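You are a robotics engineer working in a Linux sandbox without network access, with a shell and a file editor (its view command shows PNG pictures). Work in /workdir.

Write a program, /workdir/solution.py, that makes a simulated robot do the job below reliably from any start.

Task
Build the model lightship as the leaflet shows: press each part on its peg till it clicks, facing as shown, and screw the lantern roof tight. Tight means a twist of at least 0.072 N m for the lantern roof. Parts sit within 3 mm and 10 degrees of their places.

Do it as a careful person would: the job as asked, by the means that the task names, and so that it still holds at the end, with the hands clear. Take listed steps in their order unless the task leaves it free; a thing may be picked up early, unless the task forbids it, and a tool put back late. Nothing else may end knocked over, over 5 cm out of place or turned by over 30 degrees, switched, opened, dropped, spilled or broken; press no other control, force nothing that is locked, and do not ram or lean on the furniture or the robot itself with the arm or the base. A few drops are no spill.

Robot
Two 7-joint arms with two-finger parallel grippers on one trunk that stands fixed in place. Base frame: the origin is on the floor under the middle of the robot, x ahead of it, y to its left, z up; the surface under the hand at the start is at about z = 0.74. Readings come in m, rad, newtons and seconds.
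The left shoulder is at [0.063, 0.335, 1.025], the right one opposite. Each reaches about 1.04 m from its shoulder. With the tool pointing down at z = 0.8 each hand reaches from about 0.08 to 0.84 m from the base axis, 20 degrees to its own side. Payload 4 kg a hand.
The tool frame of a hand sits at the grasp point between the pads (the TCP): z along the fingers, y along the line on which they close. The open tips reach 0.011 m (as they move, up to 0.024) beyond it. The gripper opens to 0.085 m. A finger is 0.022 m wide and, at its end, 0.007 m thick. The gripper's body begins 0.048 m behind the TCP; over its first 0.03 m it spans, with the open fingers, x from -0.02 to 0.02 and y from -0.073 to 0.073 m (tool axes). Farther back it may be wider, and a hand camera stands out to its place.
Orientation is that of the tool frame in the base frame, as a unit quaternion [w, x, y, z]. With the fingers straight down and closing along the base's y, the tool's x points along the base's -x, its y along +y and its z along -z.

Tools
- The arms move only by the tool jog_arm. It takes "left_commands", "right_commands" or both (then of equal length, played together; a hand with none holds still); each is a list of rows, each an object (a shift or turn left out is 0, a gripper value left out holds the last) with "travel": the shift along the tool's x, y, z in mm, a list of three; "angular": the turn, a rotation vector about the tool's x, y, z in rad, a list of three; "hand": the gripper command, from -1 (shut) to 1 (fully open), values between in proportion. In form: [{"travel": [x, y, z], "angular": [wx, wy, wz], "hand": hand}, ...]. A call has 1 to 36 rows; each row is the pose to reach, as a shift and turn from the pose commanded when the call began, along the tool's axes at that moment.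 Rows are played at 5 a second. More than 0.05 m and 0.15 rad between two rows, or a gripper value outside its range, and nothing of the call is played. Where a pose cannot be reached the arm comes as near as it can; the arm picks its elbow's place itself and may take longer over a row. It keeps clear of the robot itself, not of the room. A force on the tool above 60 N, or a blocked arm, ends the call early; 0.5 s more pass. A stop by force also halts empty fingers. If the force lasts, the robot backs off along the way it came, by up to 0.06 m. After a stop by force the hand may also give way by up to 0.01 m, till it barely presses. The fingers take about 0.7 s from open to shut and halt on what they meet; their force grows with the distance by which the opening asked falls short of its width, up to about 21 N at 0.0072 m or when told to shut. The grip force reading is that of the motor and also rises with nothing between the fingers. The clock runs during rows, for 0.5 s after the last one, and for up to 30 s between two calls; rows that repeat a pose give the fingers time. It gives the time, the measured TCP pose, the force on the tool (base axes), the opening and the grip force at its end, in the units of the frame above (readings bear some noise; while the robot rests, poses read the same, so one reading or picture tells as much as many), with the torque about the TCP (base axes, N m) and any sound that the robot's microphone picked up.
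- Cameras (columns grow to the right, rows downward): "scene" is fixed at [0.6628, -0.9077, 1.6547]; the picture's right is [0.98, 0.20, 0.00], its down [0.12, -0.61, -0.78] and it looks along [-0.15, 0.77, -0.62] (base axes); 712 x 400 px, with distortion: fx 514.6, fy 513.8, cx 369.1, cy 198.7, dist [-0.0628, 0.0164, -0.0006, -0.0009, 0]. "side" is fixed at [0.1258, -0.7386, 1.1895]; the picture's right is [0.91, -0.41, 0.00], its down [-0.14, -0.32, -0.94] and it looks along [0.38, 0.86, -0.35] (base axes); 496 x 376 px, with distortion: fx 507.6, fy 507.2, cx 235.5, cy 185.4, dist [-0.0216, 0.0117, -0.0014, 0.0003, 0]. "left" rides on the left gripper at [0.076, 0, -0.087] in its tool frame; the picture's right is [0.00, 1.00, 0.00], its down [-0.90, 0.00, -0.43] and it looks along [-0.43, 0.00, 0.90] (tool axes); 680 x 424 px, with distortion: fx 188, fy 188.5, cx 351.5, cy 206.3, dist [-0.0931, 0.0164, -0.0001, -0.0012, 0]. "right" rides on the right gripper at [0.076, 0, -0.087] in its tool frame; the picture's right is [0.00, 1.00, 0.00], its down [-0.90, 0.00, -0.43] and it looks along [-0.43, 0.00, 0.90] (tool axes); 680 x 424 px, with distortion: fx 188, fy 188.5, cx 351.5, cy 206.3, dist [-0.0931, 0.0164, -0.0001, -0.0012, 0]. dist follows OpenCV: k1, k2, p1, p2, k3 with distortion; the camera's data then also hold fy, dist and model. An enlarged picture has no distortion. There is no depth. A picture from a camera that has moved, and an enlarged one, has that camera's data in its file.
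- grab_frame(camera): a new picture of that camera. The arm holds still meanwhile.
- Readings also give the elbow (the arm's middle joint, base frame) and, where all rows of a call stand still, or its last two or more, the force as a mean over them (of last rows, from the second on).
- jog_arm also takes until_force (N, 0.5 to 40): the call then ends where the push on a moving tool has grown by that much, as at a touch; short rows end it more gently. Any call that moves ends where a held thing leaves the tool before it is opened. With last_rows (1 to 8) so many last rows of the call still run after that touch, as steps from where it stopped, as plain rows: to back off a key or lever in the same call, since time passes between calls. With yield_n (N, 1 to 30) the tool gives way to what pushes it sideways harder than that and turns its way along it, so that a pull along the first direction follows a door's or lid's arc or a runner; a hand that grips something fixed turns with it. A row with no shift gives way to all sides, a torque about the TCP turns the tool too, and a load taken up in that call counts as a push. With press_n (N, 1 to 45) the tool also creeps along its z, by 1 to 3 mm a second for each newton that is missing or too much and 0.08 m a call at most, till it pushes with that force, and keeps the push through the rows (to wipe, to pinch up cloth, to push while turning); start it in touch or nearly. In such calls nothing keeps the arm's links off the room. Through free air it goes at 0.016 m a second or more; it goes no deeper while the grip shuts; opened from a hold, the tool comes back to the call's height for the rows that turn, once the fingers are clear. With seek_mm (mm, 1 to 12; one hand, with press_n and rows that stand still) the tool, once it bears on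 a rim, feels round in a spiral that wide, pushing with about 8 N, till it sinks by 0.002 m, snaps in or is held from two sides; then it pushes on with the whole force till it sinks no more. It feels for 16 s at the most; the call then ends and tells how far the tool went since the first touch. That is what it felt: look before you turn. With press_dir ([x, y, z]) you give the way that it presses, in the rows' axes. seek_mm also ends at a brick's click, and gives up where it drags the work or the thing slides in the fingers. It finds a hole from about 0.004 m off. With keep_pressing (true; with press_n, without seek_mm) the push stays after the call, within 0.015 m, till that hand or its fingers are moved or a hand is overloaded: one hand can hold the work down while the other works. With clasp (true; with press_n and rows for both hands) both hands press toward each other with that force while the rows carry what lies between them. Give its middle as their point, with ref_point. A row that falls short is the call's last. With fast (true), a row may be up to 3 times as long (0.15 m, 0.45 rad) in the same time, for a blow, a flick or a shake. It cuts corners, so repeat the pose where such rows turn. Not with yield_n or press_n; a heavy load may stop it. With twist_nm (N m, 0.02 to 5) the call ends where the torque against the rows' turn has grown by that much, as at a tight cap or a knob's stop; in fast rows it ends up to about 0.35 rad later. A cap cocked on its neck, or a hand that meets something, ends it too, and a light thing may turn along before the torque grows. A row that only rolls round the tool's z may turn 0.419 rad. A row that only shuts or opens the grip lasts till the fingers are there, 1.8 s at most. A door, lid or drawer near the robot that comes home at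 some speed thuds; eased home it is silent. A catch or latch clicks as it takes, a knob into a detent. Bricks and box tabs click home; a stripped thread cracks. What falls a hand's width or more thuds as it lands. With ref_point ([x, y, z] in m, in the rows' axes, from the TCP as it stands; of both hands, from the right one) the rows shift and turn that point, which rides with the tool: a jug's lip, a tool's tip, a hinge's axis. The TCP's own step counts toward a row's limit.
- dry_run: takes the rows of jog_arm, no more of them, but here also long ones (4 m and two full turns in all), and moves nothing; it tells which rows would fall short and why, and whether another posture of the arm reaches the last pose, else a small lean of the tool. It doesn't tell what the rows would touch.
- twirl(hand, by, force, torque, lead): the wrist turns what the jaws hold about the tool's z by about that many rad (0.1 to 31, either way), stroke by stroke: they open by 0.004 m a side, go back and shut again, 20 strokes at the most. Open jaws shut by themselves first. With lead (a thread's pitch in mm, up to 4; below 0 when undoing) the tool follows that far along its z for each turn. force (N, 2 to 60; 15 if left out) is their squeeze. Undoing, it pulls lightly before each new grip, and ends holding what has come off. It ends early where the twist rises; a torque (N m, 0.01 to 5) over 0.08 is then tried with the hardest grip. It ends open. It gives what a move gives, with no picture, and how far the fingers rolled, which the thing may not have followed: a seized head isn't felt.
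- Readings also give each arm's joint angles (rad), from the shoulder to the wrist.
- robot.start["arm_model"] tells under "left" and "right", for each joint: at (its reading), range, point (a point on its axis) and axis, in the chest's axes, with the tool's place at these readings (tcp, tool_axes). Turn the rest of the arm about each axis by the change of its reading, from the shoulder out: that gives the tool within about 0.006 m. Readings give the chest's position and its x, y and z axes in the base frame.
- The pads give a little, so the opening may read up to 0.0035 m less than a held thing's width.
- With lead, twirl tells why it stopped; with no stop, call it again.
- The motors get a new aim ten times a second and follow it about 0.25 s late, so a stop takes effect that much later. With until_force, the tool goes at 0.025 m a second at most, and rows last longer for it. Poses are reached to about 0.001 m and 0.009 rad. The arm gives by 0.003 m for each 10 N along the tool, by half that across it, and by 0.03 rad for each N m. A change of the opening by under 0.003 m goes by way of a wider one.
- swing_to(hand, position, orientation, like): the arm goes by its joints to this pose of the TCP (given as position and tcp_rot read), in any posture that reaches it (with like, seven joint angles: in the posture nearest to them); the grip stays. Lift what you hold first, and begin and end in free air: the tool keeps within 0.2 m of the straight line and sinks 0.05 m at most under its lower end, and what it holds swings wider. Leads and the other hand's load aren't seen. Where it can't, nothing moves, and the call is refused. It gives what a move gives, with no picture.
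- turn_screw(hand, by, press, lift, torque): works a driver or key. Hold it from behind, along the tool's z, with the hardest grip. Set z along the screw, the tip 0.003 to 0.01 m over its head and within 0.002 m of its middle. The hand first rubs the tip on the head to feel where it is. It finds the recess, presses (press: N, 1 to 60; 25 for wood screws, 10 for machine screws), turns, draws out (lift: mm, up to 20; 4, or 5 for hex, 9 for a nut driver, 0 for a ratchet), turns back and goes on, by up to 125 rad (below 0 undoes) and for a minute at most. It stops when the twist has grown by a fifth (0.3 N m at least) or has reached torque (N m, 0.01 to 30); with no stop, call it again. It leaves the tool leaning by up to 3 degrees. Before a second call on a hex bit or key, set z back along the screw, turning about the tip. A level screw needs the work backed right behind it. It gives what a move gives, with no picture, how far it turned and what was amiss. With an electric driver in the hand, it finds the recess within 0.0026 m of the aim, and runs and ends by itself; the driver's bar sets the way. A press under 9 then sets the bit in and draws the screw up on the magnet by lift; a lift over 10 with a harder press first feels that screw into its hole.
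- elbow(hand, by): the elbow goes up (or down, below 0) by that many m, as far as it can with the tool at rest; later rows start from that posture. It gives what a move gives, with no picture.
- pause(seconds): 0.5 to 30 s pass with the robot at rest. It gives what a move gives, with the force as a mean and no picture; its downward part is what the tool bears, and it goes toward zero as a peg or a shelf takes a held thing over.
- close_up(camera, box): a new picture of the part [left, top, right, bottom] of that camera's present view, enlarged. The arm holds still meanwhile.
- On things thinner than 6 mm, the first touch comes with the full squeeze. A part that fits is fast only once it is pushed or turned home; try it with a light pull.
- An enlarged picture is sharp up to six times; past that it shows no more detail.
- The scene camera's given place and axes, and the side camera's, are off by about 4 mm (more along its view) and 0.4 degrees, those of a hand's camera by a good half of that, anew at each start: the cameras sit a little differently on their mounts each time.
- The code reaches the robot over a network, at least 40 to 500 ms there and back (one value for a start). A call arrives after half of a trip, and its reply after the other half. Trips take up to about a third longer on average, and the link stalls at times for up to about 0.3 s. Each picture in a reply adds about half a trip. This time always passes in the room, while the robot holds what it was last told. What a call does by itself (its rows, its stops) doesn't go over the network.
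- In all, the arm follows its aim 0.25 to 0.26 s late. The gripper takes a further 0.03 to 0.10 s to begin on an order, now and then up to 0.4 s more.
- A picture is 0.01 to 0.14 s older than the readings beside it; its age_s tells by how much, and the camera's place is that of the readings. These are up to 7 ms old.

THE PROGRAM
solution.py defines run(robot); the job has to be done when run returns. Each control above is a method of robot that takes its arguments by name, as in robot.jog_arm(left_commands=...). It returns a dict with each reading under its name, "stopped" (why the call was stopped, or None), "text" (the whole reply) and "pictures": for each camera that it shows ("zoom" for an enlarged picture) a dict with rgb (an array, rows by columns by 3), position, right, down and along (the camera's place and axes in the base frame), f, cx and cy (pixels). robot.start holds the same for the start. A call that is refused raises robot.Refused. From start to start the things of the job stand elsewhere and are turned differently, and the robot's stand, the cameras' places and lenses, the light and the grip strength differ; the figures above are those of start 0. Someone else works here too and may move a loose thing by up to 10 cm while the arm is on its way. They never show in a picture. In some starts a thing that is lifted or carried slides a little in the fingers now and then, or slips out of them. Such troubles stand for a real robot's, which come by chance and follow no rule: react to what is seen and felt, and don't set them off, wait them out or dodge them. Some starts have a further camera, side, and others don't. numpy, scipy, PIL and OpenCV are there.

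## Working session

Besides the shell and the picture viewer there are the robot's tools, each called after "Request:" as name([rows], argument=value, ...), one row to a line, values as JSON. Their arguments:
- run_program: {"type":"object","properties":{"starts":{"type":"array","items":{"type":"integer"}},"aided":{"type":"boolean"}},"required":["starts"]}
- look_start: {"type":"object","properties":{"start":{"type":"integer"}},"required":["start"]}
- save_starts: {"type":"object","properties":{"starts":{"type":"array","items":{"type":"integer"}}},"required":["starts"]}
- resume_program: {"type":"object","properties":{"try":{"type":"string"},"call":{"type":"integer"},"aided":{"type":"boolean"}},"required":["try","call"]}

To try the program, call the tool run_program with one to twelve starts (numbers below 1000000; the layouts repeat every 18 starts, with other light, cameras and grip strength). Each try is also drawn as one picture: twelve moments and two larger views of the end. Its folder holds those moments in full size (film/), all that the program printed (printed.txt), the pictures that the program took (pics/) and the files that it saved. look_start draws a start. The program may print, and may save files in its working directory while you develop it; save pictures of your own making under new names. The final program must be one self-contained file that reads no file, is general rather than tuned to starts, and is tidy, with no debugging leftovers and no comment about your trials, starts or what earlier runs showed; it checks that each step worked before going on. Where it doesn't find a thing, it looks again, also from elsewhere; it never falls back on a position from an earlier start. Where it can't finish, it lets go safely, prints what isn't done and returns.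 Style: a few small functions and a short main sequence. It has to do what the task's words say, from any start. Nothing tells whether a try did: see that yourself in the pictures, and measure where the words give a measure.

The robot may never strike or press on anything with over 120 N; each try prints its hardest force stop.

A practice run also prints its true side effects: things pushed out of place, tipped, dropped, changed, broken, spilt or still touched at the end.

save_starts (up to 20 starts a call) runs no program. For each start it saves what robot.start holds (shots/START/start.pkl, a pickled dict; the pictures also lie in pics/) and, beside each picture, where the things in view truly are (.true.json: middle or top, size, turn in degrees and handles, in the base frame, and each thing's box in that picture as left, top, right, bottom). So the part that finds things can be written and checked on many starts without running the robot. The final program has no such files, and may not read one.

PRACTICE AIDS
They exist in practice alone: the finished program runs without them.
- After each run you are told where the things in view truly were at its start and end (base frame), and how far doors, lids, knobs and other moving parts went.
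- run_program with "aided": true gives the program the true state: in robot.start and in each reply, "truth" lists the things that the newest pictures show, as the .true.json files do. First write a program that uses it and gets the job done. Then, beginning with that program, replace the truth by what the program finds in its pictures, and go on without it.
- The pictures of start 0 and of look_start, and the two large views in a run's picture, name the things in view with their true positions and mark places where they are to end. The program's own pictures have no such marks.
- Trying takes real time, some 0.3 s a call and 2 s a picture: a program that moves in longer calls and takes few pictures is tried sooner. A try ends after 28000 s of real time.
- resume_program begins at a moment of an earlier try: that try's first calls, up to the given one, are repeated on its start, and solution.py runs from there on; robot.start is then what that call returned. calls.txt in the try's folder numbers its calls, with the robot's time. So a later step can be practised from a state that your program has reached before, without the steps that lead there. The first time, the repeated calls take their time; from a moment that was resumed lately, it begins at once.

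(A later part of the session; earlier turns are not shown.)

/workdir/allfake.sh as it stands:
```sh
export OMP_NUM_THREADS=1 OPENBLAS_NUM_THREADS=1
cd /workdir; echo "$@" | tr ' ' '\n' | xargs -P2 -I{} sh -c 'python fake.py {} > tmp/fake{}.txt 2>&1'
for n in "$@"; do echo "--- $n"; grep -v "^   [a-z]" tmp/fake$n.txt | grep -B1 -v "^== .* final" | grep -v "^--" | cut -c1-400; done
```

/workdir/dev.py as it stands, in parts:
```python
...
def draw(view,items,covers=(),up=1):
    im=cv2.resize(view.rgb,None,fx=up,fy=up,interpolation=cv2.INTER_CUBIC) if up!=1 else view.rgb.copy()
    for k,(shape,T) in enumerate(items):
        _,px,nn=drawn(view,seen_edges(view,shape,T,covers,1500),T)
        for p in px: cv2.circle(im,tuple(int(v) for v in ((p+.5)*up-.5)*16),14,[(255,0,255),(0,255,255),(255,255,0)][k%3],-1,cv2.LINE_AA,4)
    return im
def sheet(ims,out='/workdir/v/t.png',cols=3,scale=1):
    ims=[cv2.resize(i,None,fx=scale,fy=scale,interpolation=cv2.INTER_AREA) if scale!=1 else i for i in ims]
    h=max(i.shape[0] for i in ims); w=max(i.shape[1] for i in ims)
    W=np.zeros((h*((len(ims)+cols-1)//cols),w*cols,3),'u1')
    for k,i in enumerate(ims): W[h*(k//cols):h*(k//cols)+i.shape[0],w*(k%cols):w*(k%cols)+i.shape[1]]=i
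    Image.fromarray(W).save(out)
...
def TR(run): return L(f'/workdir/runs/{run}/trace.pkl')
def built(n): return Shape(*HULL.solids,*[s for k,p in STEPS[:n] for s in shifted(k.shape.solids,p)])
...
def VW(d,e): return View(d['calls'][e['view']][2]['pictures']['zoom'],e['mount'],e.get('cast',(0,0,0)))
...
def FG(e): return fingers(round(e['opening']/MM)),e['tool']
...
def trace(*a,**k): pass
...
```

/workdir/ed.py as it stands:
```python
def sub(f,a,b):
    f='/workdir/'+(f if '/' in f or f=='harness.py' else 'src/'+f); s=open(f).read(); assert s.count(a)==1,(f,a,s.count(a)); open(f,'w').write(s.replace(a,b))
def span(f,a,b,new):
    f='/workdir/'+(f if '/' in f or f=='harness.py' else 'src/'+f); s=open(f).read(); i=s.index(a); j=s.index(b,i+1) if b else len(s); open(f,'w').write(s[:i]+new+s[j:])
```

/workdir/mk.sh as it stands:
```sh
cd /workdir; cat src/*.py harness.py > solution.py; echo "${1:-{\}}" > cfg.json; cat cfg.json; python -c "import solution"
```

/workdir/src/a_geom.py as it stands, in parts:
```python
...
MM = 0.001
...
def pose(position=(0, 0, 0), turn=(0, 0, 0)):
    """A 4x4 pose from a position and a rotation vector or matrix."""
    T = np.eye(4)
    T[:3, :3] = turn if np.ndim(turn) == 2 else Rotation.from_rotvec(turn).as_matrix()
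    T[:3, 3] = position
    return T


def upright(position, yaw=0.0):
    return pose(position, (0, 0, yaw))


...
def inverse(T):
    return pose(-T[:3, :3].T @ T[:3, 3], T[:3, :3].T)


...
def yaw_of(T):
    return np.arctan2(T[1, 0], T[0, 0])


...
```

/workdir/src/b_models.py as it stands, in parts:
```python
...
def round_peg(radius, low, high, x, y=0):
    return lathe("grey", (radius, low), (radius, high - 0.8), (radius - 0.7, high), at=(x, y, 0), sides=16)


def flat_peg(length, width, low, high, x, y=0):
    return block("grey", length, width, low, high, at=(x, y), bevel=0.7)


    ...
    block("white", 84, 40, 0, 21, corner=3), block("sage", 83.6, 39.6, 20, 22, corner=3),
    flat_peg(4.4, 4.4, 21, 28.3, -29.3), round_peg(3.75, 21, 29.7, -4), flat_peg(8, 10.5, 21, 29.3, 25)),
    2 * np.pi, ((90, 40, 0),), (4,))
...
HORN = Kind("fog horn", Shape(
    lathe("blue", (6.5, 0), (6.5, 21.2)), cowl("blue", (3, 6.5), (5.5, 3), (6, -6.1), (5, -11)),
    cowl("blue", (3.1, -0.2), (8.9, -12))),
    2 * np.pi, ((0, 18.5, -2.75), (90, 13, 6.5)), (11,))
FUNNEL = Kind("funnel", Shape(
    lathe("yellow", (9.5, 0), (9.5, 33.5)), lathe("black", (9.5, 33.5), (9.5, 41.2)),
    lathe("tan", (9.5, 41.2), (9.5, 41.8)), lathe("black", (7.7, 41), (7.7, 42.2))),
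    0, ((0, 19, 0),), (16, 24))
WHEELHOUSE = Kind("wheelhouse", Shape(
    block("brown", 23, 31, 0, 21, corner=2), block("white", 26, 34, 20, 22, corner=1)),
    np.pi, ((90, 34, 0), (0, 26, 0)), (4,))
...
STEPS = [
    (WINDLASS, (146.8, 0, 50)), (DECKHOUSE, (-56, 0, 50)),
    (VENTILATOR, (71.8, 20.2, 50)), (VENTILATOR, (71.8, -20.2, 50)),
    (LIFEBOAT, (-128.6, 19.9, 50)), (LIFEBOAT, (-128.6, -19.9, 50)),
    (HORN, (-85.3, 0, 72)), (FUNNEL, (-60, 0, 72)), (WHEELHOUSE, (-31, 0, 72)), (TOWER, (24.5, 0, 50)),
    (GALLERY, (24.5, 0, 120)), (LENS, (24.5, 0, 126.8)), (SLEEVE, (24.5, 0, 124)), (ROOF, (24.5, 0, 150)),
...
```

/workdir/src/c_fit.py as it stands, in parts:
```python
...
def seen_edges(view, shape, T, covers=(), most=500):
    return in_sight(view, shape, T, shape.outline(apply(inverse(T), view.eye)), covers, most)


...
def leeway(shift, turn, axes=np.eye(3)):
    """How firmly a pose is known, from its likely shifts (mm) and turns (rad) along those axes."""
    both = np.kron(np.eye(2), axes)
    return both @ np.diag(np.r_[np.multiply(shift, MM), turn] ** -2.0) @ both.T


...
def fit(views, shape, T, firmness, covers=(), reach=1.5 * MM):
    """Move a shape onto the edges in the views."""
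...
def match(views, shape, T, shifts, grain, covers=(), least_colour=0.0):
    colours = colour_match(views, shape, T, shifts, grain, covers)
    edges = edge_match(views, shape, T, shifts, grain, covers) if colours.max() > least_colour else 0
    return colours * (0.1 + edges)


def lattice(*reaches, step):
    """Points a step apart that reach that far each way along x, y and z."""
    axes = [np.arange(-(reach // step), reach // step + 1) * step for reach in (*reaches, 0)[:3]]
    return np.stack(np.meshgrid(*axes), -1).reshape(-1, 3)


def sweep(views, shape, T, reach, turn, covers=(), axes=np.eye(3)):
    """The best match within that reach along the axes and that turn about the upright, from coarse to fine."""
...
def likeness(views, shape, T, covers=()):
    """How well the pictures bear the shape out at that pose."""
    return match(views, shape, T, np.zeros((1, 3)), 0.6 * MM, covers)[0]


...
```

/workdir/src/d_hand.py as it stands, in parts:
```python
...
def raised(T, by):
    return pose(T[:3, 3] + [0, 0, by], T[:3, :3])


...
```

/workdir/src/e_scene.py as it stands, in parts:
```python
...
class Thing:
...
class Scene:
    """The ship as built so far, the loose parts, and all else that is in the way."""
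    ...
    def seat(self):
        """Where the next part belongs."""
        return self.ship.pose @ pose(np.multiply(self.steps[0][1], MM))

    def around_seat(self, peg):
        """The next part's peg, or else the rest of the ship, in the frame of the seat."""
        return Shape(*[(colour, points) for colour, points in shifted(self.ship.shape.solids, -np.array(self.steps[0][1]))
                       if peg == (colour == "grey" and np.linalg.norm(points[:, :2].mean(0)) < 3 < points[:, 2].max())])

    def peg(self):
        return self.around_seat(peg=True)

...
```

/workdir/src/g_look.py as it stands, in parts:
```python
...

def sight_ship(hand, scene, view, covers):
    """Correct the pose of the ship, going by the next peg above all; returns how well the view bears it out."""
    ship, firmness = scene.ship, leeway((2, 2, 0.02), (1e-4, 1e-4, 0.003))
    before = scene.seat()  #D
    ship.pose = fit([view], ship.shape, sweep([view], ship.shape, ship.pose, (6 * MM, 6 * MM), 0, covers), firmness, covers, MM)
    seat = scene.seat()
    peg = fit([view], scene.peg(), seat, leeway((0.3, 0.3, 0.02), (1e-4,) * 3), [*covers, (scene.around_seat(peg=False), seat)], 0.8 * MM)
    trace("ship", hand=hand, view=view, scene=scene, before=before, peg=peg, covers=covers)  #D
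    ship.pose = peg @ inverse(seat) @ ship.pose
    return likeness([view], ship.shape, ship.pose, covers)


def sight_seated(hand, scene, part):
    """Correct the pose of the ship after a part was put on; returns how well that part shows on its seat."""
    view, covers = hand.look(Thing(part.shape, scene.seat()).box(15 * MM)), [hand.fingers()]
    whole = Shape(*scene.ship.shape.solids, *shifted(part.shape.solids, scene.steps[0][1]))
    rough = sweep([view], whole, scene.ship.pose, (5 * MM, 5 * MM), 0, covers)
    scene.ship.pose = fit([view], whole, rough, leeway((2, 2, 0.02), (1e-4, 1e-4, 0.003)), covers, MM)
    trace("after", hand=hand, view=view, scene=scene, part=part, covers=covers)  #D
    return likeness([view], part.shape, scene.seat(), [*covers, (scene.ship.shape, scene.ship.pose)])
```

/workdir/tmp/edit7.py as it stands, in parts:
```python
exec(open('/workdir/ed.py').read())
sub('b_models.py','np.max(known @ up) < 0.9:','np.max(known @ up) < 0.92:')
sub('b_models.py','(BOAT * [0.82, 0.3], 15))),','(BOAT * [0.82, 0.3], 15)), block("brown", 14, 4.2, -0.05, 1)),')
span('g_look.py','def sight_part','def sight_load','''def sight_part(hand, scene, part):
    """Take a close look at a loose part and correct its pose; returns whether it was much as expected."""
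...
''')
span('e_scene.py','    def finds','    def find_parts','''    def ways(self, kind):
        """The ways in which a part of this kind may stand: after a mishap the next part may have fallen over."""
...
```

View /workdir/v/t.png

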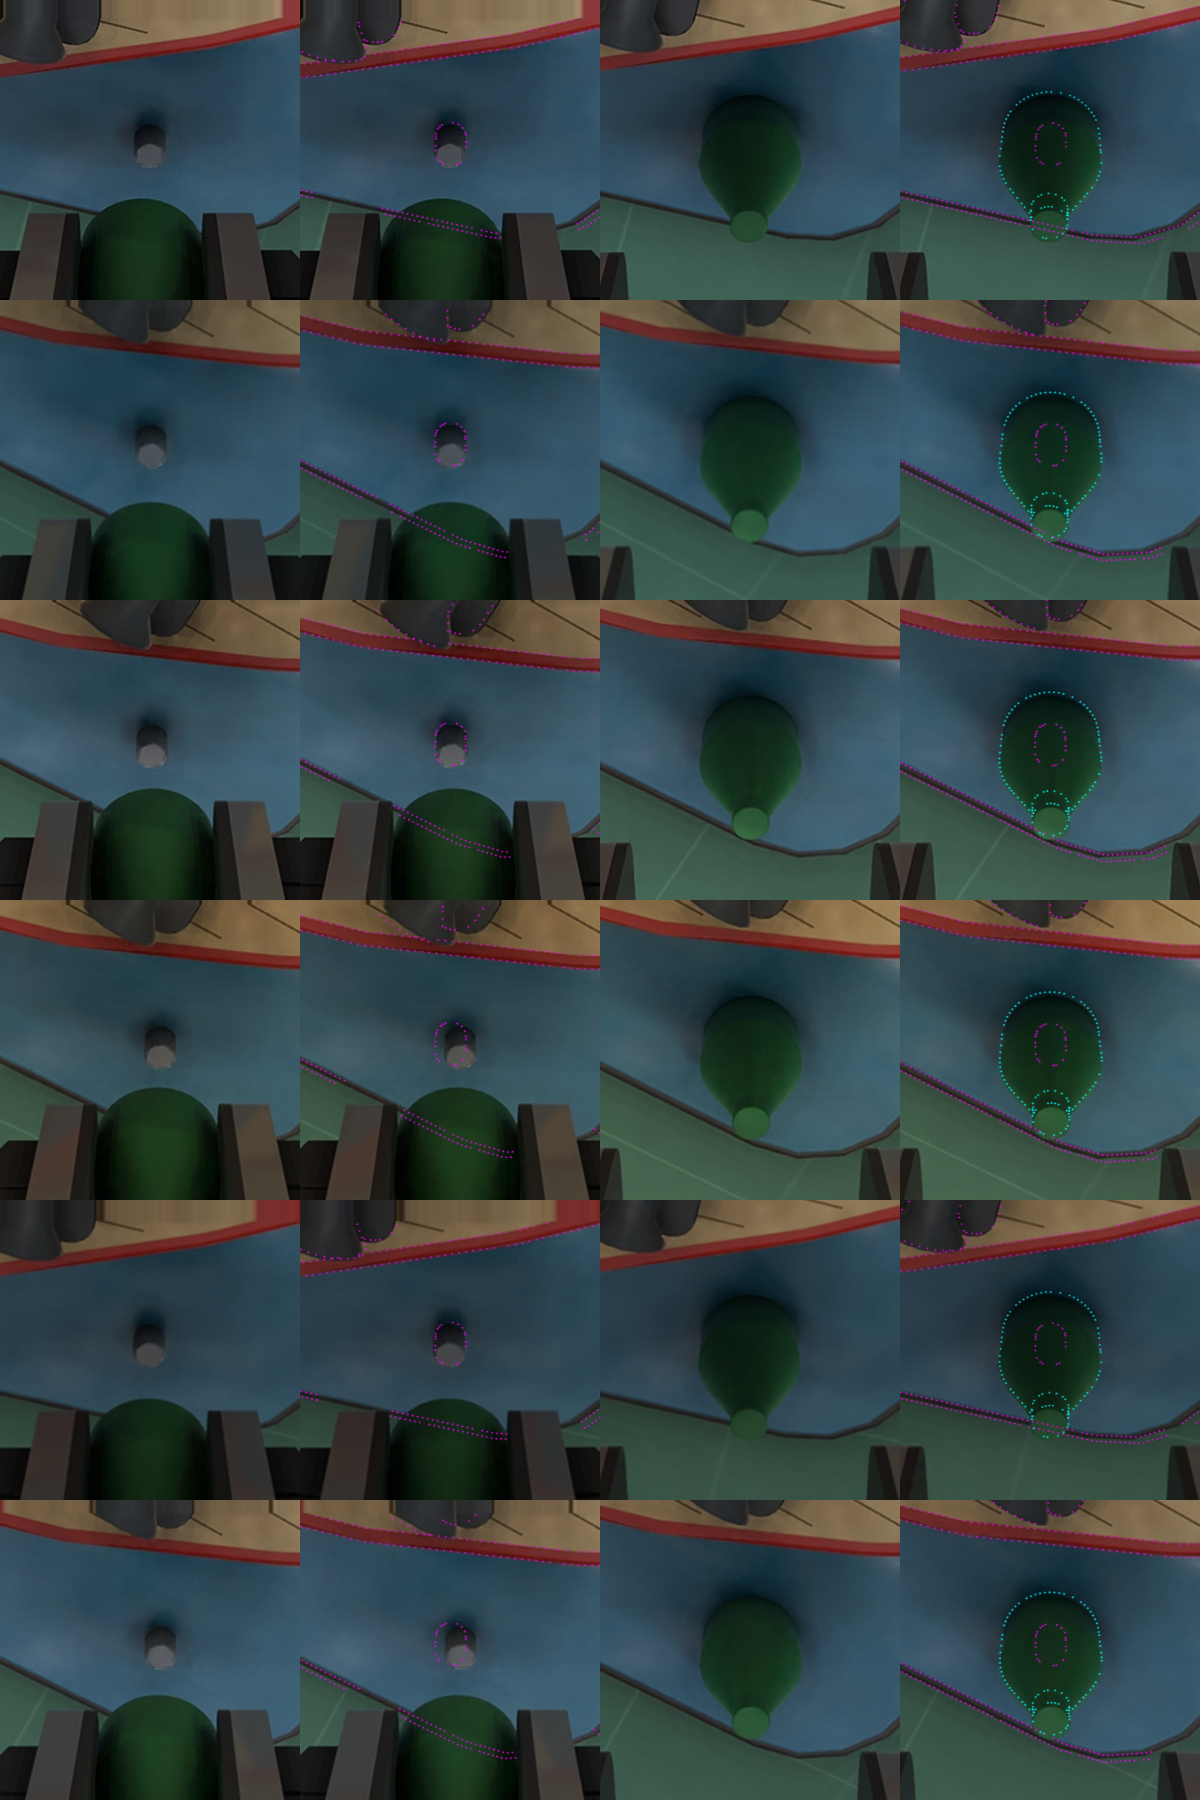

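```bash
cd /workdir && export OMP_NUM_THREADS=1 OPENBLAS_NUM_THREADS=1 && cat > tmp/b2.py <<'E'
exec(open('dev.py').read())
for r in sys.argv[1:]:
    d=TR(r); tr=d['trace']; print(r)
    for i,e in enumerate(tr):
        if e['tag']!='ship': continue
        n=e['done']; v=VW(d,e); sc=Scene(); sc.ship=Thing(built(n),e['ship']); sc.steps=list(STEPS[n:]); kind=STEPS[n][0]
        cov=[FG(e),(kind.shape,e['tool']@e['held'])]; seat=sc.seat(); ax=upright((0,0,0),yaw_of(e['tool']))[:3,:3]
        cov2=cov+[(sc.around_seat(False),seat)]; peg=sc.peg()
        old=e['peg']
        T0=sweep([v],peg,seat,(3*MM,3*MM),0,cov2)
        new=fit([v],peg,T0,leeway((.3,.3,.02),(1e-4,)*3),cov2,.8*MM)
        P=[]
        for f in tr[i+1:]:
            if f['tag'] in('plan','ship','after'): break
            if f['tag']=='push': P.append(f)
        went=(P[-1]['pose']-old)[:3,3]@ax if P else np.zeros(3)
        l0,l1=(likeness([v],peg,T,cov2) for T in(old,new))
        dd=(new-old)[:3,3]@ax
        if np.linalg.norm(dd)>.25*MM or np.linalg.norm(went[:2])>1.2*MM or l1<.15: print(f'  {n:2} {kind.name:15} n {len(seen_edges(v,peg,new,cov2))} like {l0:.2f} {l1:.2f} new {dd[:2]*1e3} went {went[:2]*1e3} pushes {len(P)}')
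E
(python tmp/b2.py 021_start41 021_start42 024_start54 > tmp/o1.txt &  python tmp/b2.py 024_start56 024_start58 024_start61 > tmp/o2.txt; wait); cat tmp/o1.txt tmp/o2.txt
```

```text
021_start41
   0 windlass        n 22 like 0.35 0.34 new [-0.011 -0.322] went [-0.018 -0.28 ] pushes 2
   1 deckhouse       n 0 like 0.04 0.04 new [-2.936  3.063] went [-0.951 -0.073] pushes 2
   2 ventilator      n 20 like 0.19 0.21 new [-0.277  0.232] went [-0.649  0.718] pushes 2
   3 ventilator      n 20 like 0.12 0.19 new [-0.51   0.208] went [0.045 0.434] pushes 2
   4 lifeboat        n 34 like 0.49 0.50 new [-0.477  0.029] went [ 0.959 -0.06 ] pushes 2
   5 lifeboat        n 23 like 0.31 0.34 new [-0.432  0.001] went [0.835 0.063] pushes 2
   6 fog horn        n 19 like 0.07 0.20 new [-0.352  0.815] went [-0.074  0.186] pushes 1
   8 wheelhouse      n 33 like 0.26 0.31 new [ 1.195 -0.424] went [ 0.667 -0.33 ] pushes 1
  10 railed gallery  n 62 like 0.41 0.39 new [0.312 0.027] went [-0.141  0.548] pushes 2
  11 beacon lens     n 39 like 0.16 0.35 new [0.271 0.75 ] went [0.25  0.156] pushes 3
  12 lantern sleeve  n 22 like 0.14 0.16 new [ 1.132 -0.056] went [-0.548  0.288] pushes 2
  13 lantern roof    n 20 like 0.15 0.17 new [-0.37   0.087] went [-0.34   0.036] pushes 1
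  14 buoy            n 9 like 0.07 0.10 new [-1.026 -0.279] went [-0.634 -0.223] pushes 2
021_start42
   1 deckhouse       n 0 like 0.04 0.04 new [ 2.907 -3.091] went [ 0.389 -0.   ] pushes 2
   2 ventilator      n 17 like 0.21 0.20 new [-0.277  0.182] went [-0.507  0.68 ] pushes 2
   4 lifeboat        n 23 like 0.30 0.34 new [-0.487  0.257] went [0.634 0.249] pushes 2
   5 lifeboat        n 34 like 0.46 0.48 new [-0.421  0.009] went [0.494 0.24 ] pushes 2
   6 fog horn        n 17 like 0.09 0.26 new [0.039 0.803] went [0.118 0.558] pushes 1
   7 funnel          n 14 like 0.40 0.41 new [0.017 0.275] went [ 0.077 -0.523] pushes 1
   8 wheelhouse      n 33 like 0.26 0.34 new [ 1.07  -0.531] went [ 0.973 -0.294] pushes 1
  11 beacon lens     n 36 like 0.37 0.41 new [0.601 0.001] went [0.022 0.083] pushes 2
  12 lantern sleeve  n 19 like 0.13 0.14 new [0.498 0.175] went [ 0.425 -0.628] pushes 2
  13 lantern roof    n 17 like 0.13 0.16 new [2.37 0.22] went [0.096 0.352] pushes 1
  14 buoy            n 10 like 0.09 0.11 new [-0.573 -0.144] went [-0.341  0.014] pushes 2
024_start54
   0 windlass        n 18 like 0.06 0.33 new [-0.57  -2.048] went [-0.599 -1.975] pushes 2
   1 deckhouse       n 0 like 0.04 0.04 new [ 2.958 -3.042] went [ 0.077 -0.195] pushes 2
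   2 ventilator      n 20 like 0.17 0.19 new [-0.292  0.16 ] went [-0.624  0.264] pushes 2
   4 lifeboat        n 34 like 0.49 0.50 new [-0.518  0.023] went [ 0.653 -0.419] pushes 2
   6 fog horn        n 19 like 0.07 0.16 new [-0.01  0.88] went [-0.566  0.563] pushes 1
   7 funnel          n 14 like 0.40 0.41 new [-0.42  0.1 ] went [ 0.086 -0.219] pushes 1
   8 wheelhouse      n 32 like 0.25 0.38 new [ 1.401 -1.157] went [ 1.313 -0.582] pushes 3
  11 beacon lens     n 38 like 0.18 0.41 new [1.053 0.763] went [0.246 0.422] pushes 2
  12 lantern sleeve  n 21 like 0.07 0.12 new [2.22  0.002] went [-0.438  0.822] pushes 2
  13 lantern roof    n 19 like 0.08 0.20 new [-1.163 -0.049] went [-0.573 -0.129] pushes 1
  14 buoy            n 10 like 0.12 0.14 new [-0.306 -0.26 ] went [-0.788 -0.245] pushes 2
024_start56
   1 deckhouse       n 0 like 0.04 0.04 new [-3.066  2.932] went [-0.188  0.366] pushes 2
   2 ventilator      n 20 like 0.14 0.22 new [-0.194  1.002] went [0.093 0.837] pushes 2
   4 lifeboat        n 34 like 0.49 0.51 new [-0.485  0.016] went [0.953 0.545] pushes 2
   5 lifeboat        n 34 like 0.48 0.51 new [-0.461  0.005] went [ 0.312 -0.118] pushes 2
   6 fog horn        n 19 like 0.09 0.22 new [-0.031  0.87 ] went [-0.118  0.963] pushes 1
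   7 funnel          n 16 like 0.24 0.44 new [1.844 0.384] went [1.75  0.051] pushes 2
   8 wheelhouse      n 31 like 0.20 0.22 new [1.482 0.824] went [ 0.425 -0.113] pushes 1
  10 railed gallery  n 63 like 0.48 0.45 new [0.826 0.025] went [-0.103  0.246] pushes 2
  11 beacon lens     n 44 like 0.45 0.43 new [ 0.479 -0.01 ] went [ 0.186 -0.551] pushes 2
  12 lantern sleeve  n 21 like 0.07 0.09 new [3.977 0.406] went [ 0.686 -0.079] pushes 3
  13 lantern roof    n 20 like 0.19 0.18 new [-0.28   0.147] went [-0.041  0.347] pushes 1
  14 buoy            n 10 like 0.03 0.15 new [-0.914 -1.787] went [-1.158 -1.943] pushes 7
024_start58
   1 deckhouse       n 0 like 0.04 0.04 new [-2.946  3.053] went [-0.814  0.254] pushes 2
   2 ventilator      n 19 like 0.19 0.23 new [-0.394  0.189] went [-0.492  0.696] pushes 2
   4 lifeboat        n 34 like 0.49 0.51 new [-0.316  0.016] went [ 0.53  -0.117] pushes 2
   5 lifeboat        n 34 like 0.48 0.51 new [-0.506 -0.067] went [0.272 0.108] pushes 2
   6 fog horn        n 18 like 0.08 0.17 new [-0.519  0.883] went [-0.888  0.545] pushes 1
   7 funnel          n 14 like 0.33 0.40 new [-1.015 -0.012] went [-0.881  0.076] pushes 1
   8 wheelhouse      n 32 like 0.30 0.36 new [ 1.32  -0.819] went [0.762 0.111] pushes 1
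  11 beacon lens     n 40 like 0.33 0.33 new [0.394 0.009] went [-0.142  0.199] pushes 2
  12 lantern sleeve  n 21 like 0.11 0.17 new [-3.57   0.725] went [ 0.382 -0.047] pushes 2
  13 lantern roof    n 20 like 0.15 0.15 new [0. 0.] went [ 0.081 -0.116] pushes 1
  14 buoy            n 9 like 0.07 0.09 new [-0.903  0.206] went [-0.209  0.237] pushes 2
024_start61
   0 windlass        n 17 like 0.05 0.26 new [-0.466 -1.947] went [-1.258 -1.713] pushes 5
   1 deckhouse       n 0 like 0.04 0.04 new [-2.993  3.007] went [-1.161  0.011] pushes 2
   2 ventilator      n 20 like 0.19 0.21 new [-0.266  0.197] went [-0.161  0.765] pushes 2
   3 ventilator      n 9 like 0.09 0.11 new [-0.99   0.306] went [0.308 0.354] pushes 2
   4 lifeboat        n 34 like 0.49 0.52 new [-0.569  0.005] went [0.794 0.134] pushes 2
   5 lifeboat        n 23 like 0.29 0.33 new [-0.419 -0.016] went [ 0.586 -0.295] pushes 2
   6 fog horn        n 19 like 0.07 0.18 new [-0.35   0.861] went [-0.27   0.568] pushes 1
   7 funnel          n 14 like 0.38 0.41 new [-0.434  0.395] went [-0.125  0.094] pushes 1
   8 wheelhouse      n 40 like 0.40 0.50 new [1.093 0.031] went [1.015 0.274] pushes 1
  10 railed gallery  n 49 like 0.36 0.65 new [1.223 0.664] went [0.512 1.015] pushes 2
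  11 beacon lens     n 38 like 0.33 0.33 new [0.358 0.032] went [ 0.254 -0.018] pushes 2
  12 lantern sleeve  n 21 like 0.05 0.12 new [2.713 0.544] went [-0.167  0.011] pushes 2
  13 lantern roof    n 20 like 0.16 0.16 new [0.175 0.21 ] went [0.12  0.669] pushes 1
  14 buoy            n 10 like 0.04 0.19 new [-0.615 -1.935] went [-0.919 -1.965] pushes 5
  16 mast            n 15 like 0.31 0.34 new [-0.401 -0.164] went [-0.478 -0.124] pushes 2
```

```bash
cd /workdir && export OMP_NUM_THREADS=1 OPENBLAS_NUM_THREADS=1 && cat > tmp/ed1.py <<'E'
from ed import *
sub('b_models.py','(radius, high - 0.8), (radius - 0.7, high)','(radius, high - 1), (radius - 0.7, high)')
sub('b_models.py','flat_peg(4.4, 4.4, 21, 28.3, -29.3), round_peg(3.75, 21, 29.7, -4), flat_peg(8, 10.5, 21, 29.3, 25)','flat_peg(4.4, 4.4, 21, 28.3, -30), round_peg(3.75, 21, 29.7, -4), flat_peg(8, 10.5, 21, 29.3, 26)')
sub('b_models.py','(HORN, (-85.3, 0, 72)), (FUNNEL, (-60, 0, 72)), (WHEELHOUSE, (-31, 0, 72))','(HORN, (-86, 0, 72)), (FUNNEL, (-60, 0, 72)), (WHEELHOUSE, (-30, 0, 72))')
span('g_look.py','def sight_ship','def sight_seated','''def sight_peg(view, scene, covers):
    """Where the seat is by the look of its peg alone; the nearer to the expected place, the likelier."""
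    seat, peg, shifts = scene.seat(), scene.peg(), lattice(3 * MM, 3 * MM, step=0.3 * MM)
    covers = [*covers, (scene.around_seat(peg=False), seat)]
    scores = match([view], peg, seat, shifts, 0.4 * MM, covers) / (1 + (shifts ** 2).sum(1) / (2.5 * MM) ** 2)
    return fit([view], peg, pose(shifts[scores.argmax()]) @ seat, leeway((0.3, 0.3, 0.02), (1e-4,) * 3), covers, 0.8 * MM)


def sight_ship(hand, scene, view, covers):
    """Correct the pose of the ship, going by the next peg above all; returns how well the view bears it out."""
    ship, firmness = scene.ship, leeway((2, 2, 0.02), (1e-4, 1e-4, 0.003))
    before = scene.seat()  #D
    rough = sweep([view], ship.shape, ship.pose, (6 * MM, 6 * MM), 0, covers)
    ship.pose = fit([view], ship.shape, rough, firmness, covers, MM)
    score, seat = likeness([view], ship.shape, ship.pose, covers), sight_peg(view, scene, covers)
    trace("ship", hand=hand, view=view, scene=scene, before=before, peg=seat, covers=covers)  #D
    ship.pose = seat @ inverse(scene.seat()) @ ship.pose
    return score


''')
E
PYTHONPATH=. python tmp/ed1.py
cat > tmp/b2.py <<'E'
exec(open('dev.py').read())
rows=[]
for r in sys.argv[2:]:
    d=TR(r); tr=d['trace']
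    for i,e in enumerate(tr):
        if e['tag']!='ship': continue
        n=e['done']; v=VW(d,e); sc=Scene(); sc.ship=Thing(built(n),e['ship']); sc.steps=list(STEPS[n:]); kind=STEPS[n][0]
        cov=[FG(e),(kind.shape,e['tool']@e['held'])]; ax=upright((0,0,0),yaw_of(e['tool']))[:3,:3]
        ship=sc.ship; ship.pose=fit([v],ship.shape,sweep([v],ship.shape,ship.pose,(6*MM,6*MM),0,cov),leeway((2,2,.02),(1e-4,1e-4,.003)),cov,MM)
        seat=sc.seat(); new=sight_peg(v,sc,cov); old=e['peg']
        P=[]
        for f in tr[i+1:]:
            if f['tag'] in('plan','ship','after'): break
            if f['tag']=='push': P.append(f)
        if P: rows.append((n,r,((P[-1]['pose']-old)[:3,3]@ax)[:2]*1e3,((P[-1]['pose']-new)[:3,3]@ax)[:2]*1e3,((new-seat)[:3,3]@seat[:3,:3])[:2]*1e3))
pickle.dump(rows,open(sys.argv[1],'wb'))
E
cat > tmp/b3.py <<'E'
import pickle,numpy as np
rows=sum((pickle.load(open(f'tmp/o{k}.pkl','rb')) for k in(1,2)),[])
f=lambda a:' '.join('%4.1f,%4.1f|'%tuple(x) for x in a)
for n in range(17):
    R=[r for r in rows if r[0]==n]; print(n,'went-new',f([r[3] for r in R]),' peg-ship',f([np.median([r[4] for r in R],0)]),'rms old %.2f new %.2f'%tuple(np.sqrt(np.mean([r[k]@r[k] for r in R])) for k in(2,3)))
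E
(python tmp/b2.py tmp/o1.pkl 021_start41 021_start42 024_start54 &  python tmp/b2.py tmp/o2.pkl 024_start56 024_start58 024_start61; wait); python tmp/b3.py
```

```text
0 went-new -0.0,-0.0| -0.0, 0.0| -1.2,-0.2| -0.7,-0.0| -0.6, 0.6| -0.2, 0.2|  peg-ship  1.1, 0.0| rms old 1.28 new 0.66
1 went-new -1.0,-0.1|  0.4, 0.0|  0.1,-0.2| -0.2, 0.4| -0.9, 0.3| -1.2, 0.0|  peg-ship  0.0, 0.0| rms old 0.75 new 0.76
2 went-new -0.3, 0.5| -0.3, 0.1| -0.4, 0.2|  0.4,-0.2| -0.2, 0.3|  0.3, 0.5|  peg-ship -0.5,-0.4| rms old 0.83 new 0.45
3 went-new  0.3, 0.2|  0.0,-0.0| -0.3, 0.2|  0.0, 0.9| -0.2, 0.5|  0.6,-0.3|  peg-ship -0.4, 0.1| rms old 0.55 new 0.53
4 went-new  1.3,-0.1|  0.9,-0.0|  0.9,-0.4|  1.2, 0.5|  0.7,-0.1|  1.1, 0.2|  peg-ship -0.3,-0.0| rms old 0.83 new 1.08
5 went-new  1.0, 0.1|  0.7, 0.2|  0.7,-0.7|  0.5,-0.1|  0.6, 0.2|  1.1,-0.3|  peg-ship -0.2, 0.1| rms old 0.66 new 0.84
6 went-new -0.0,-0.5|  0.2,-0.2| -0.4,-0.1| -0.4, 0.3| -0.5,-0.2| -0.2,-0.2|  peg-ship -0.0,-0.4| rms old 0.76 new 0.44
7 went-new  0.3, 0.5|  0.2,-0.6|  0.7,-0.5|  0.3,-0.1|  0.2, 0.1|  0.3,-0.2|  peg-ship -0.4, 0.2| rms old 0.87 new 0.55
8 went-new -0.6, 0.1| -0.1, 0.3| -0.1, 0.0| -1.1, 0.6| -0.7, 0.9| -0.1, 0.3|  peg-ship -0.0,-0.6| rms old 0.96 new 0.74
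9 went-new -0.1, 0.1|  0.1, 0.4| -0.4, 0.2| -0.3, 0.3| -0.7, 0.1| -0.4, 0.4|  peg-ship -0.4,-0.2| rms old 0.64 new 0.48
10 went-new  0.0, 0.5| -0.2,-0.0|  0.3,-0.3| -0.3, 0.2| -0.1, 0.1| -0.4, 0.3|  peg-ship -0.3, 0.1| rms old 0.57 new 0.39
11 went-new -0.1,-0.6| -0.3, 0.1| -0.6,-0.4|  0.2,-0.6| -0.2, 0.2|  0.1,-0.1|  peg-ship -0.1, 0.3| rms old 0.36 new 0.47
12 went-new -1.2, 0.4|  0.1,-0.8| -1.1, 0.8|  1.2,-0.6|  0.4,-0.2| -2.0,-0.5|  peg-ship  0.1, 0.5| rms old 0.64 new 1.30
13 went-new -0.1, 0.0| -0.4,-0.1|  0.9,-0.1|  0.5, 0.2| -0.0,-0.2|  0.1, 0.4|  peg-ship -0.3,-0.2| rms old 0.45 new 0.48
14 went-new -0.1,-0.4|  0.2, 0.1| -0.2,-0.1| -0.4,-0.2|  0.0,-0.2| -0.4,-0.3|  peg-ship  0.4,-0.4| rms old 1.36 new 0.35
15 went-new -0.6,-0.3|  0.5,-0.3|  0.1,-0.1|  0.1,-0.2|  0.4,-0.5|  0.4,-0.2|  peg-ship  0.1,-0.0| rms old 0.48 new 0.50
16 went-new  0.5, 0.2|  0.4,-0.3|  0.9, 0.1|  0.1, 0.5|  0.2, 0.0| -0.2, 0.1|  peg-ship  0.3,-0.0| rms old 0.50 new 0.51
```

```bash
cd /workdir && export OMP_NUM_THREADS=1 OPENBLAS_NUM_THREADS=1 && cat > tmp/ed1.py <<'E'
from ed import *
sub('e_scene.py','peg == (colour == "grey" and np','peg == (colour != "line" and np')
E
PYTHONPATH=. python tmp/ed1.py
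(python tmp/b2.py tmp/o1.pkl 021_start41 021_start42 024_start54 &  python tmp/b2.py tmp/o2.pkl 024_start56 024_start58 024_start61; wait); python tmp/b3.py | sed -n '11,14p'
cat > tmp/b4.py <<'E'
exec(open('dev.py').read())
ims=[]
for r in '024_start54 024_start58'.split():
    d=TR(r)
    for n in(1,4,5):
        e=[e for e in d['trace'] if e['tag']=='ship' and e['done']==n][-1]; v=VW(d,e); kind=STEPS[n][0]
        seat=e['peg']; sc=Scene(); sc.ship=Thing(built(n),e['ship']); sc.steps=list(STEPS[n:])
        P=e['tool']@e['held']; ims.append(draw(v,[(built(n),seat@inverse(sc.seat())@e['ship']),(kind.shape,P)],[FG(e)]))
sheet(ims,cols=2)
E
python tmp/b4.py
```

```text
10 went-new  0.0, 0.5| -0.2,-0.0|  0.3,-0.3| -0.3, 0.2| -0.1, 0.1| -0.4, 0.3|  peg-ship -0.3, 0.1| rms old 0.57 new 0.39
11 went-new -0.1,-0.6| -0.3, 0.1| -0.6,-0.4|  0.2,-0.6| -0.2, 0.2|  0.1,-0.1|  peg-ship -0.1, 0.3| rms old 0.36 new 0.47
12 went-new -0.3, 0.5|  0.3,-1.0| -0.4, 1.0|  0.2,-0.3|  0.4, 0.0| -0.4,-0.2|  peg-ship  0.1, 0.1| rms old 0.64 new 0.71
13 went-new -0.1, 0.0| -0.4,-0.1|  0.9,-0.1|  0.5, 0.2| -0.0,-0.2|  0.1, 0.4|  peg-ship -0.3,-0.2| rms old 0.45 new 0.48
```

View /workdir/v/t.png

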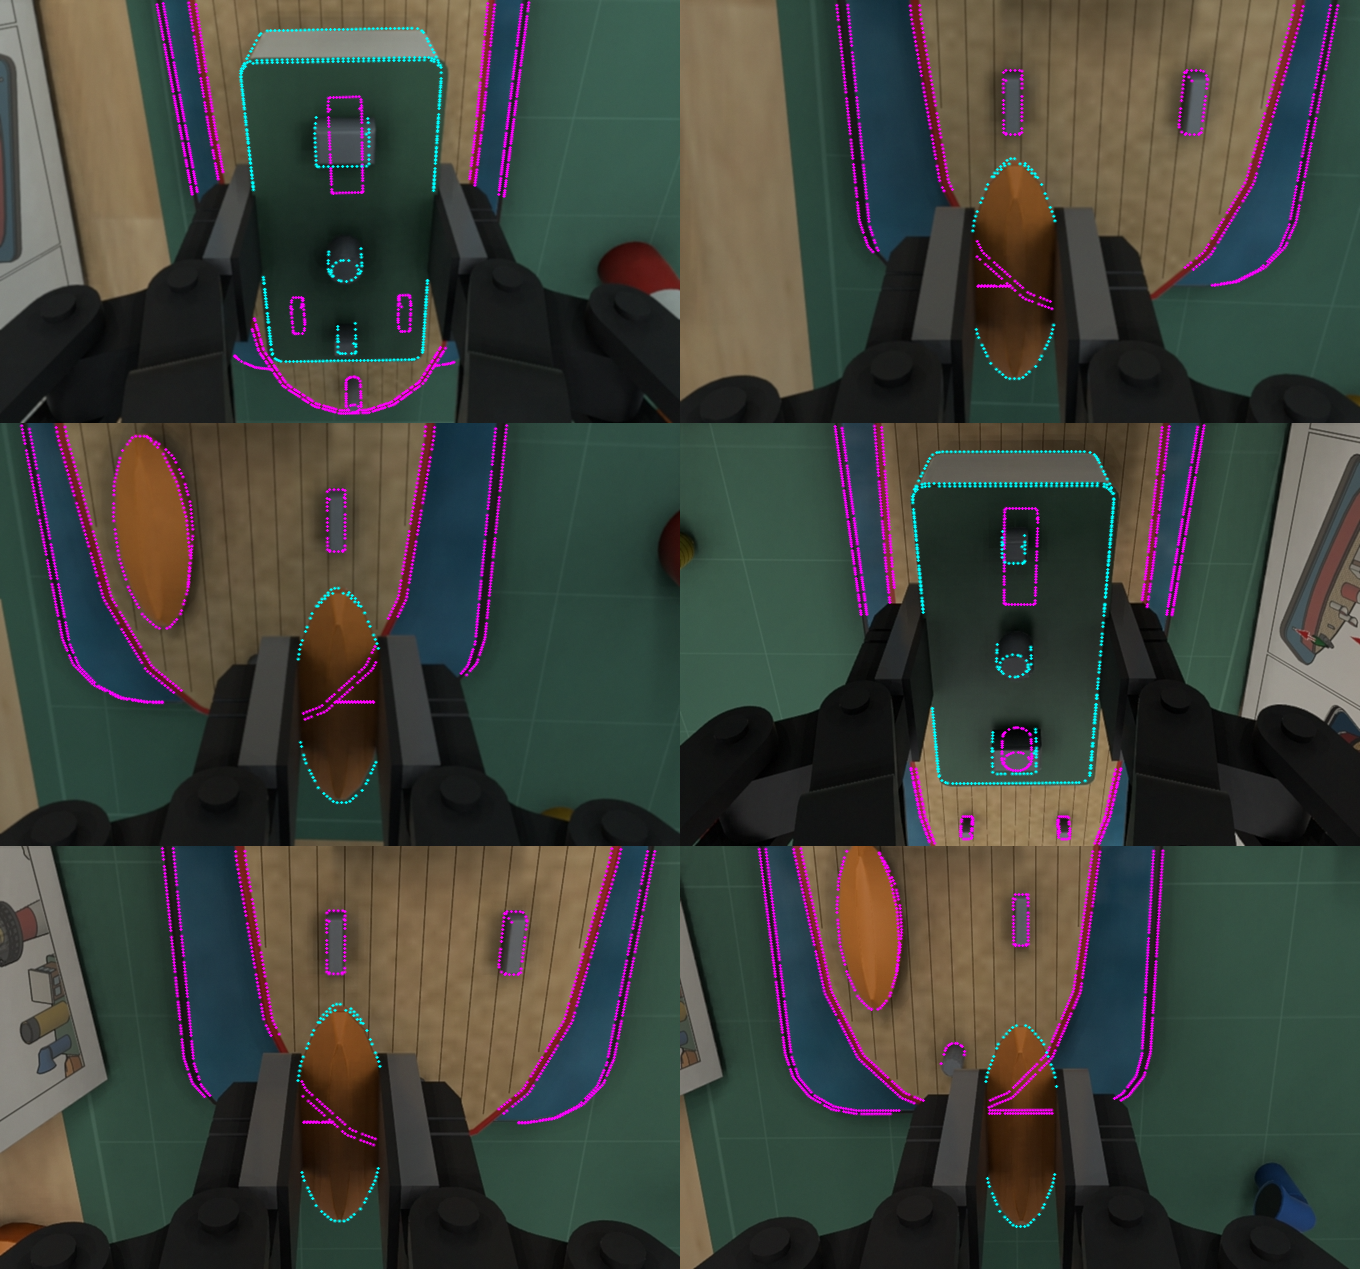

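```bash
cd /workdir && export OMP_NUM_THREADS=1 OPENBLAS_NUM_THREADS=1 && cat > tmp/ed1.py <<'E'
from ed import *
sub('g_look.py','(scene.around_seat(peg=False), seat)]','(scene.around_seat(peg=False), raised(seat, -0.6 * MM))]')
E
PYTHONPATH=. python tmp/ed1.py
(python tmp/b2.py tmp/o1.pkl 021_start41 021_start42 024_start54 &  python tmp/b2.py tmp/o2.pkl 024_start56 024_start58 024_start61; wait); python tmp/b3.py
```

```text
0 went-new -0.1,-0.0| -0.2,-0.2| -0.8,-0.3| -0.7,-0.0| -0.6, 0.6| -0.6,-0.1|  peg-ship  1.0, 0.1| rms old 1.28 new 0.64
1 went-new -1.0,-0.1|  0.4, 0.0|  0.1,-0.2| -0.2, 0.4| -0.9, 0.3| -1.2, 0.0|  peg-ship  0.0, 0.0| rms old 0.75 new 0.76
2 went-new -0.5, 0.5| -0.6, 0.5| -0.7, 0.2|  0.1,-0.1| -0.2, 0.6| -0.1, 0.6|  peg-ship -0.4,-0.3| rms old 0.83 new 0.62
3 went-new  0.0, 0.2| -0.2,-0.0| -0.2, 0.2| -0.0, 0.3| -0.1, 0.4|  1.2,-0.3|  peg-ship -0.5, 0.1| rms old 0.55 new 0.57
4 went-new  0.9,-0.0|  0.6,-0.0|  0.6,-0.4|  0.9, 0.5|  0.6,-0.1|  0.7, 0.2|  peg-ship  0.0,-0.0| rms old 0.83 new 0.79
5 went-new  0.9, 0.1|  0.6, 0.2|  0.7,-0.7|  0.4,-0.1|  0.2, 0.1|  0.7,-0.3|  peg-ship -0.1, 0.1| rms old 0.66 new 0.72
6 went-new -0.0,-0.6|  0.1,-0.2| -0.4,-0.2| -0.4, 0.3| -0.3,-0.2| -0.1,-0.3|  peg-ship -0.0,-0.5| rms old 0.76 new 0.41
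7 went-new  0.3, 0.5|  0.2,-0.6|  0.7,-0.5|  0.3,-0.1|  0.2, 0.1|  0.3,-0.1|  peg-ship -0.4, 0.2| rms old 0.87 new 0.55
8 went-new -0.6, 0.1| -0.1, 0.3| -0.1, 0.0| -1.1,-0.9| -0.7, 0.9| -0.1, 0.3|  peg-ship -0.0,-0.5| rms old 0.96 new 0.80
9 went-new -0.2, 0.1|  0.1, 0.5| -0.5, 0.3| -0.5, 0.3| -0.8, 0.2| -0.5, 0.4|  peg-ship -0.4,-0.2| rms old 0.64 new 0.57
10 went-new  0.0, 0.5| -0.2,-0.0|  0.3,-0.3| -0.3, 0.2|  0.3, 0.1| -0.4, 0.3|  peg-ship -0.3, 0.0| rms old 0.57 new 0.41
11 went-new -0.1,-0.6| -0.3, 0.1| -0.6,-0.4|  0.2,-0.5| -0.2, 0.2|  0.1,-0.1|  peg-ship -0.1, 0.3| rms old 0.36 new 0.47
12 went-new -0.3, 0.5|  0.3,-1.0| -0.4, 1.0|  0.2,-0.3|  0.4, 0.0| -0.4,-0.2|  peg-ship  0.1, 0.1| rms old 0.64 new 0.71
13 went-new -0.1, 0.0| -0.4,-0.1|  0.9,-0.1|  0.5, 0.2| -0.0,-0.2|  0.1, 0.4|  peg-ship -0.3,-0.2| rms old 0.45 new 0.48
14 went-new -0.3,-0.3|  0.1, 0.1| -0.3,-0.1| -0.4,-0.2|  0.1,-0.1| -0.2,-0.2|  peg-ship  0.4,-0.4| rms old 1.36 new 0.33
15 went-new -0.6,-0.3|  0.5,-0.1|  0.2,-0.1|  0.2,-0.3|  0.4,-0.5|  0.4,-0.2|  peg-ship  0.2,-0.0| rms old 0.48 new 0.48
16 went-new  0.4, 0.2|  0.4,-0.3|  0.9, 0.1|  0.2, 0.5|  0.4,-0.0| -0.2, 0.0|  peg-ship  0.4,-0.1| rms old 0.50 new 0.53
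```

```bash
cd /workdir && bash mk.sh '{"halt":3}' && timeout 500 bash allfake.sh 8 9 2>&1 | tail -4
```

```text
{"halt":3}
calls 476 t 792.9 real 33 cpu 33 {'jog_arm': 2, 'close_up': 0, 'pause': 0, 'twirl': 0, 'swing_to': 0, 'elbow': 0} max elbow y 0.3513541434082462
--- 9
== 16 mast call 451 t 749.6 real 32 right final cost 0.0 tilt 0.0 w [12.0 26.0] head 15.0 26.0 at [543.6 -240.3]
calls 477 t 798.6 real 34 cpu 34 {'jog_arm': 2, 'close_up': 0, 'pause': 0, 'twirl': 0, 'swing_to': 0, 'elbow': 0} max elbow y 0.35408225268447086
```

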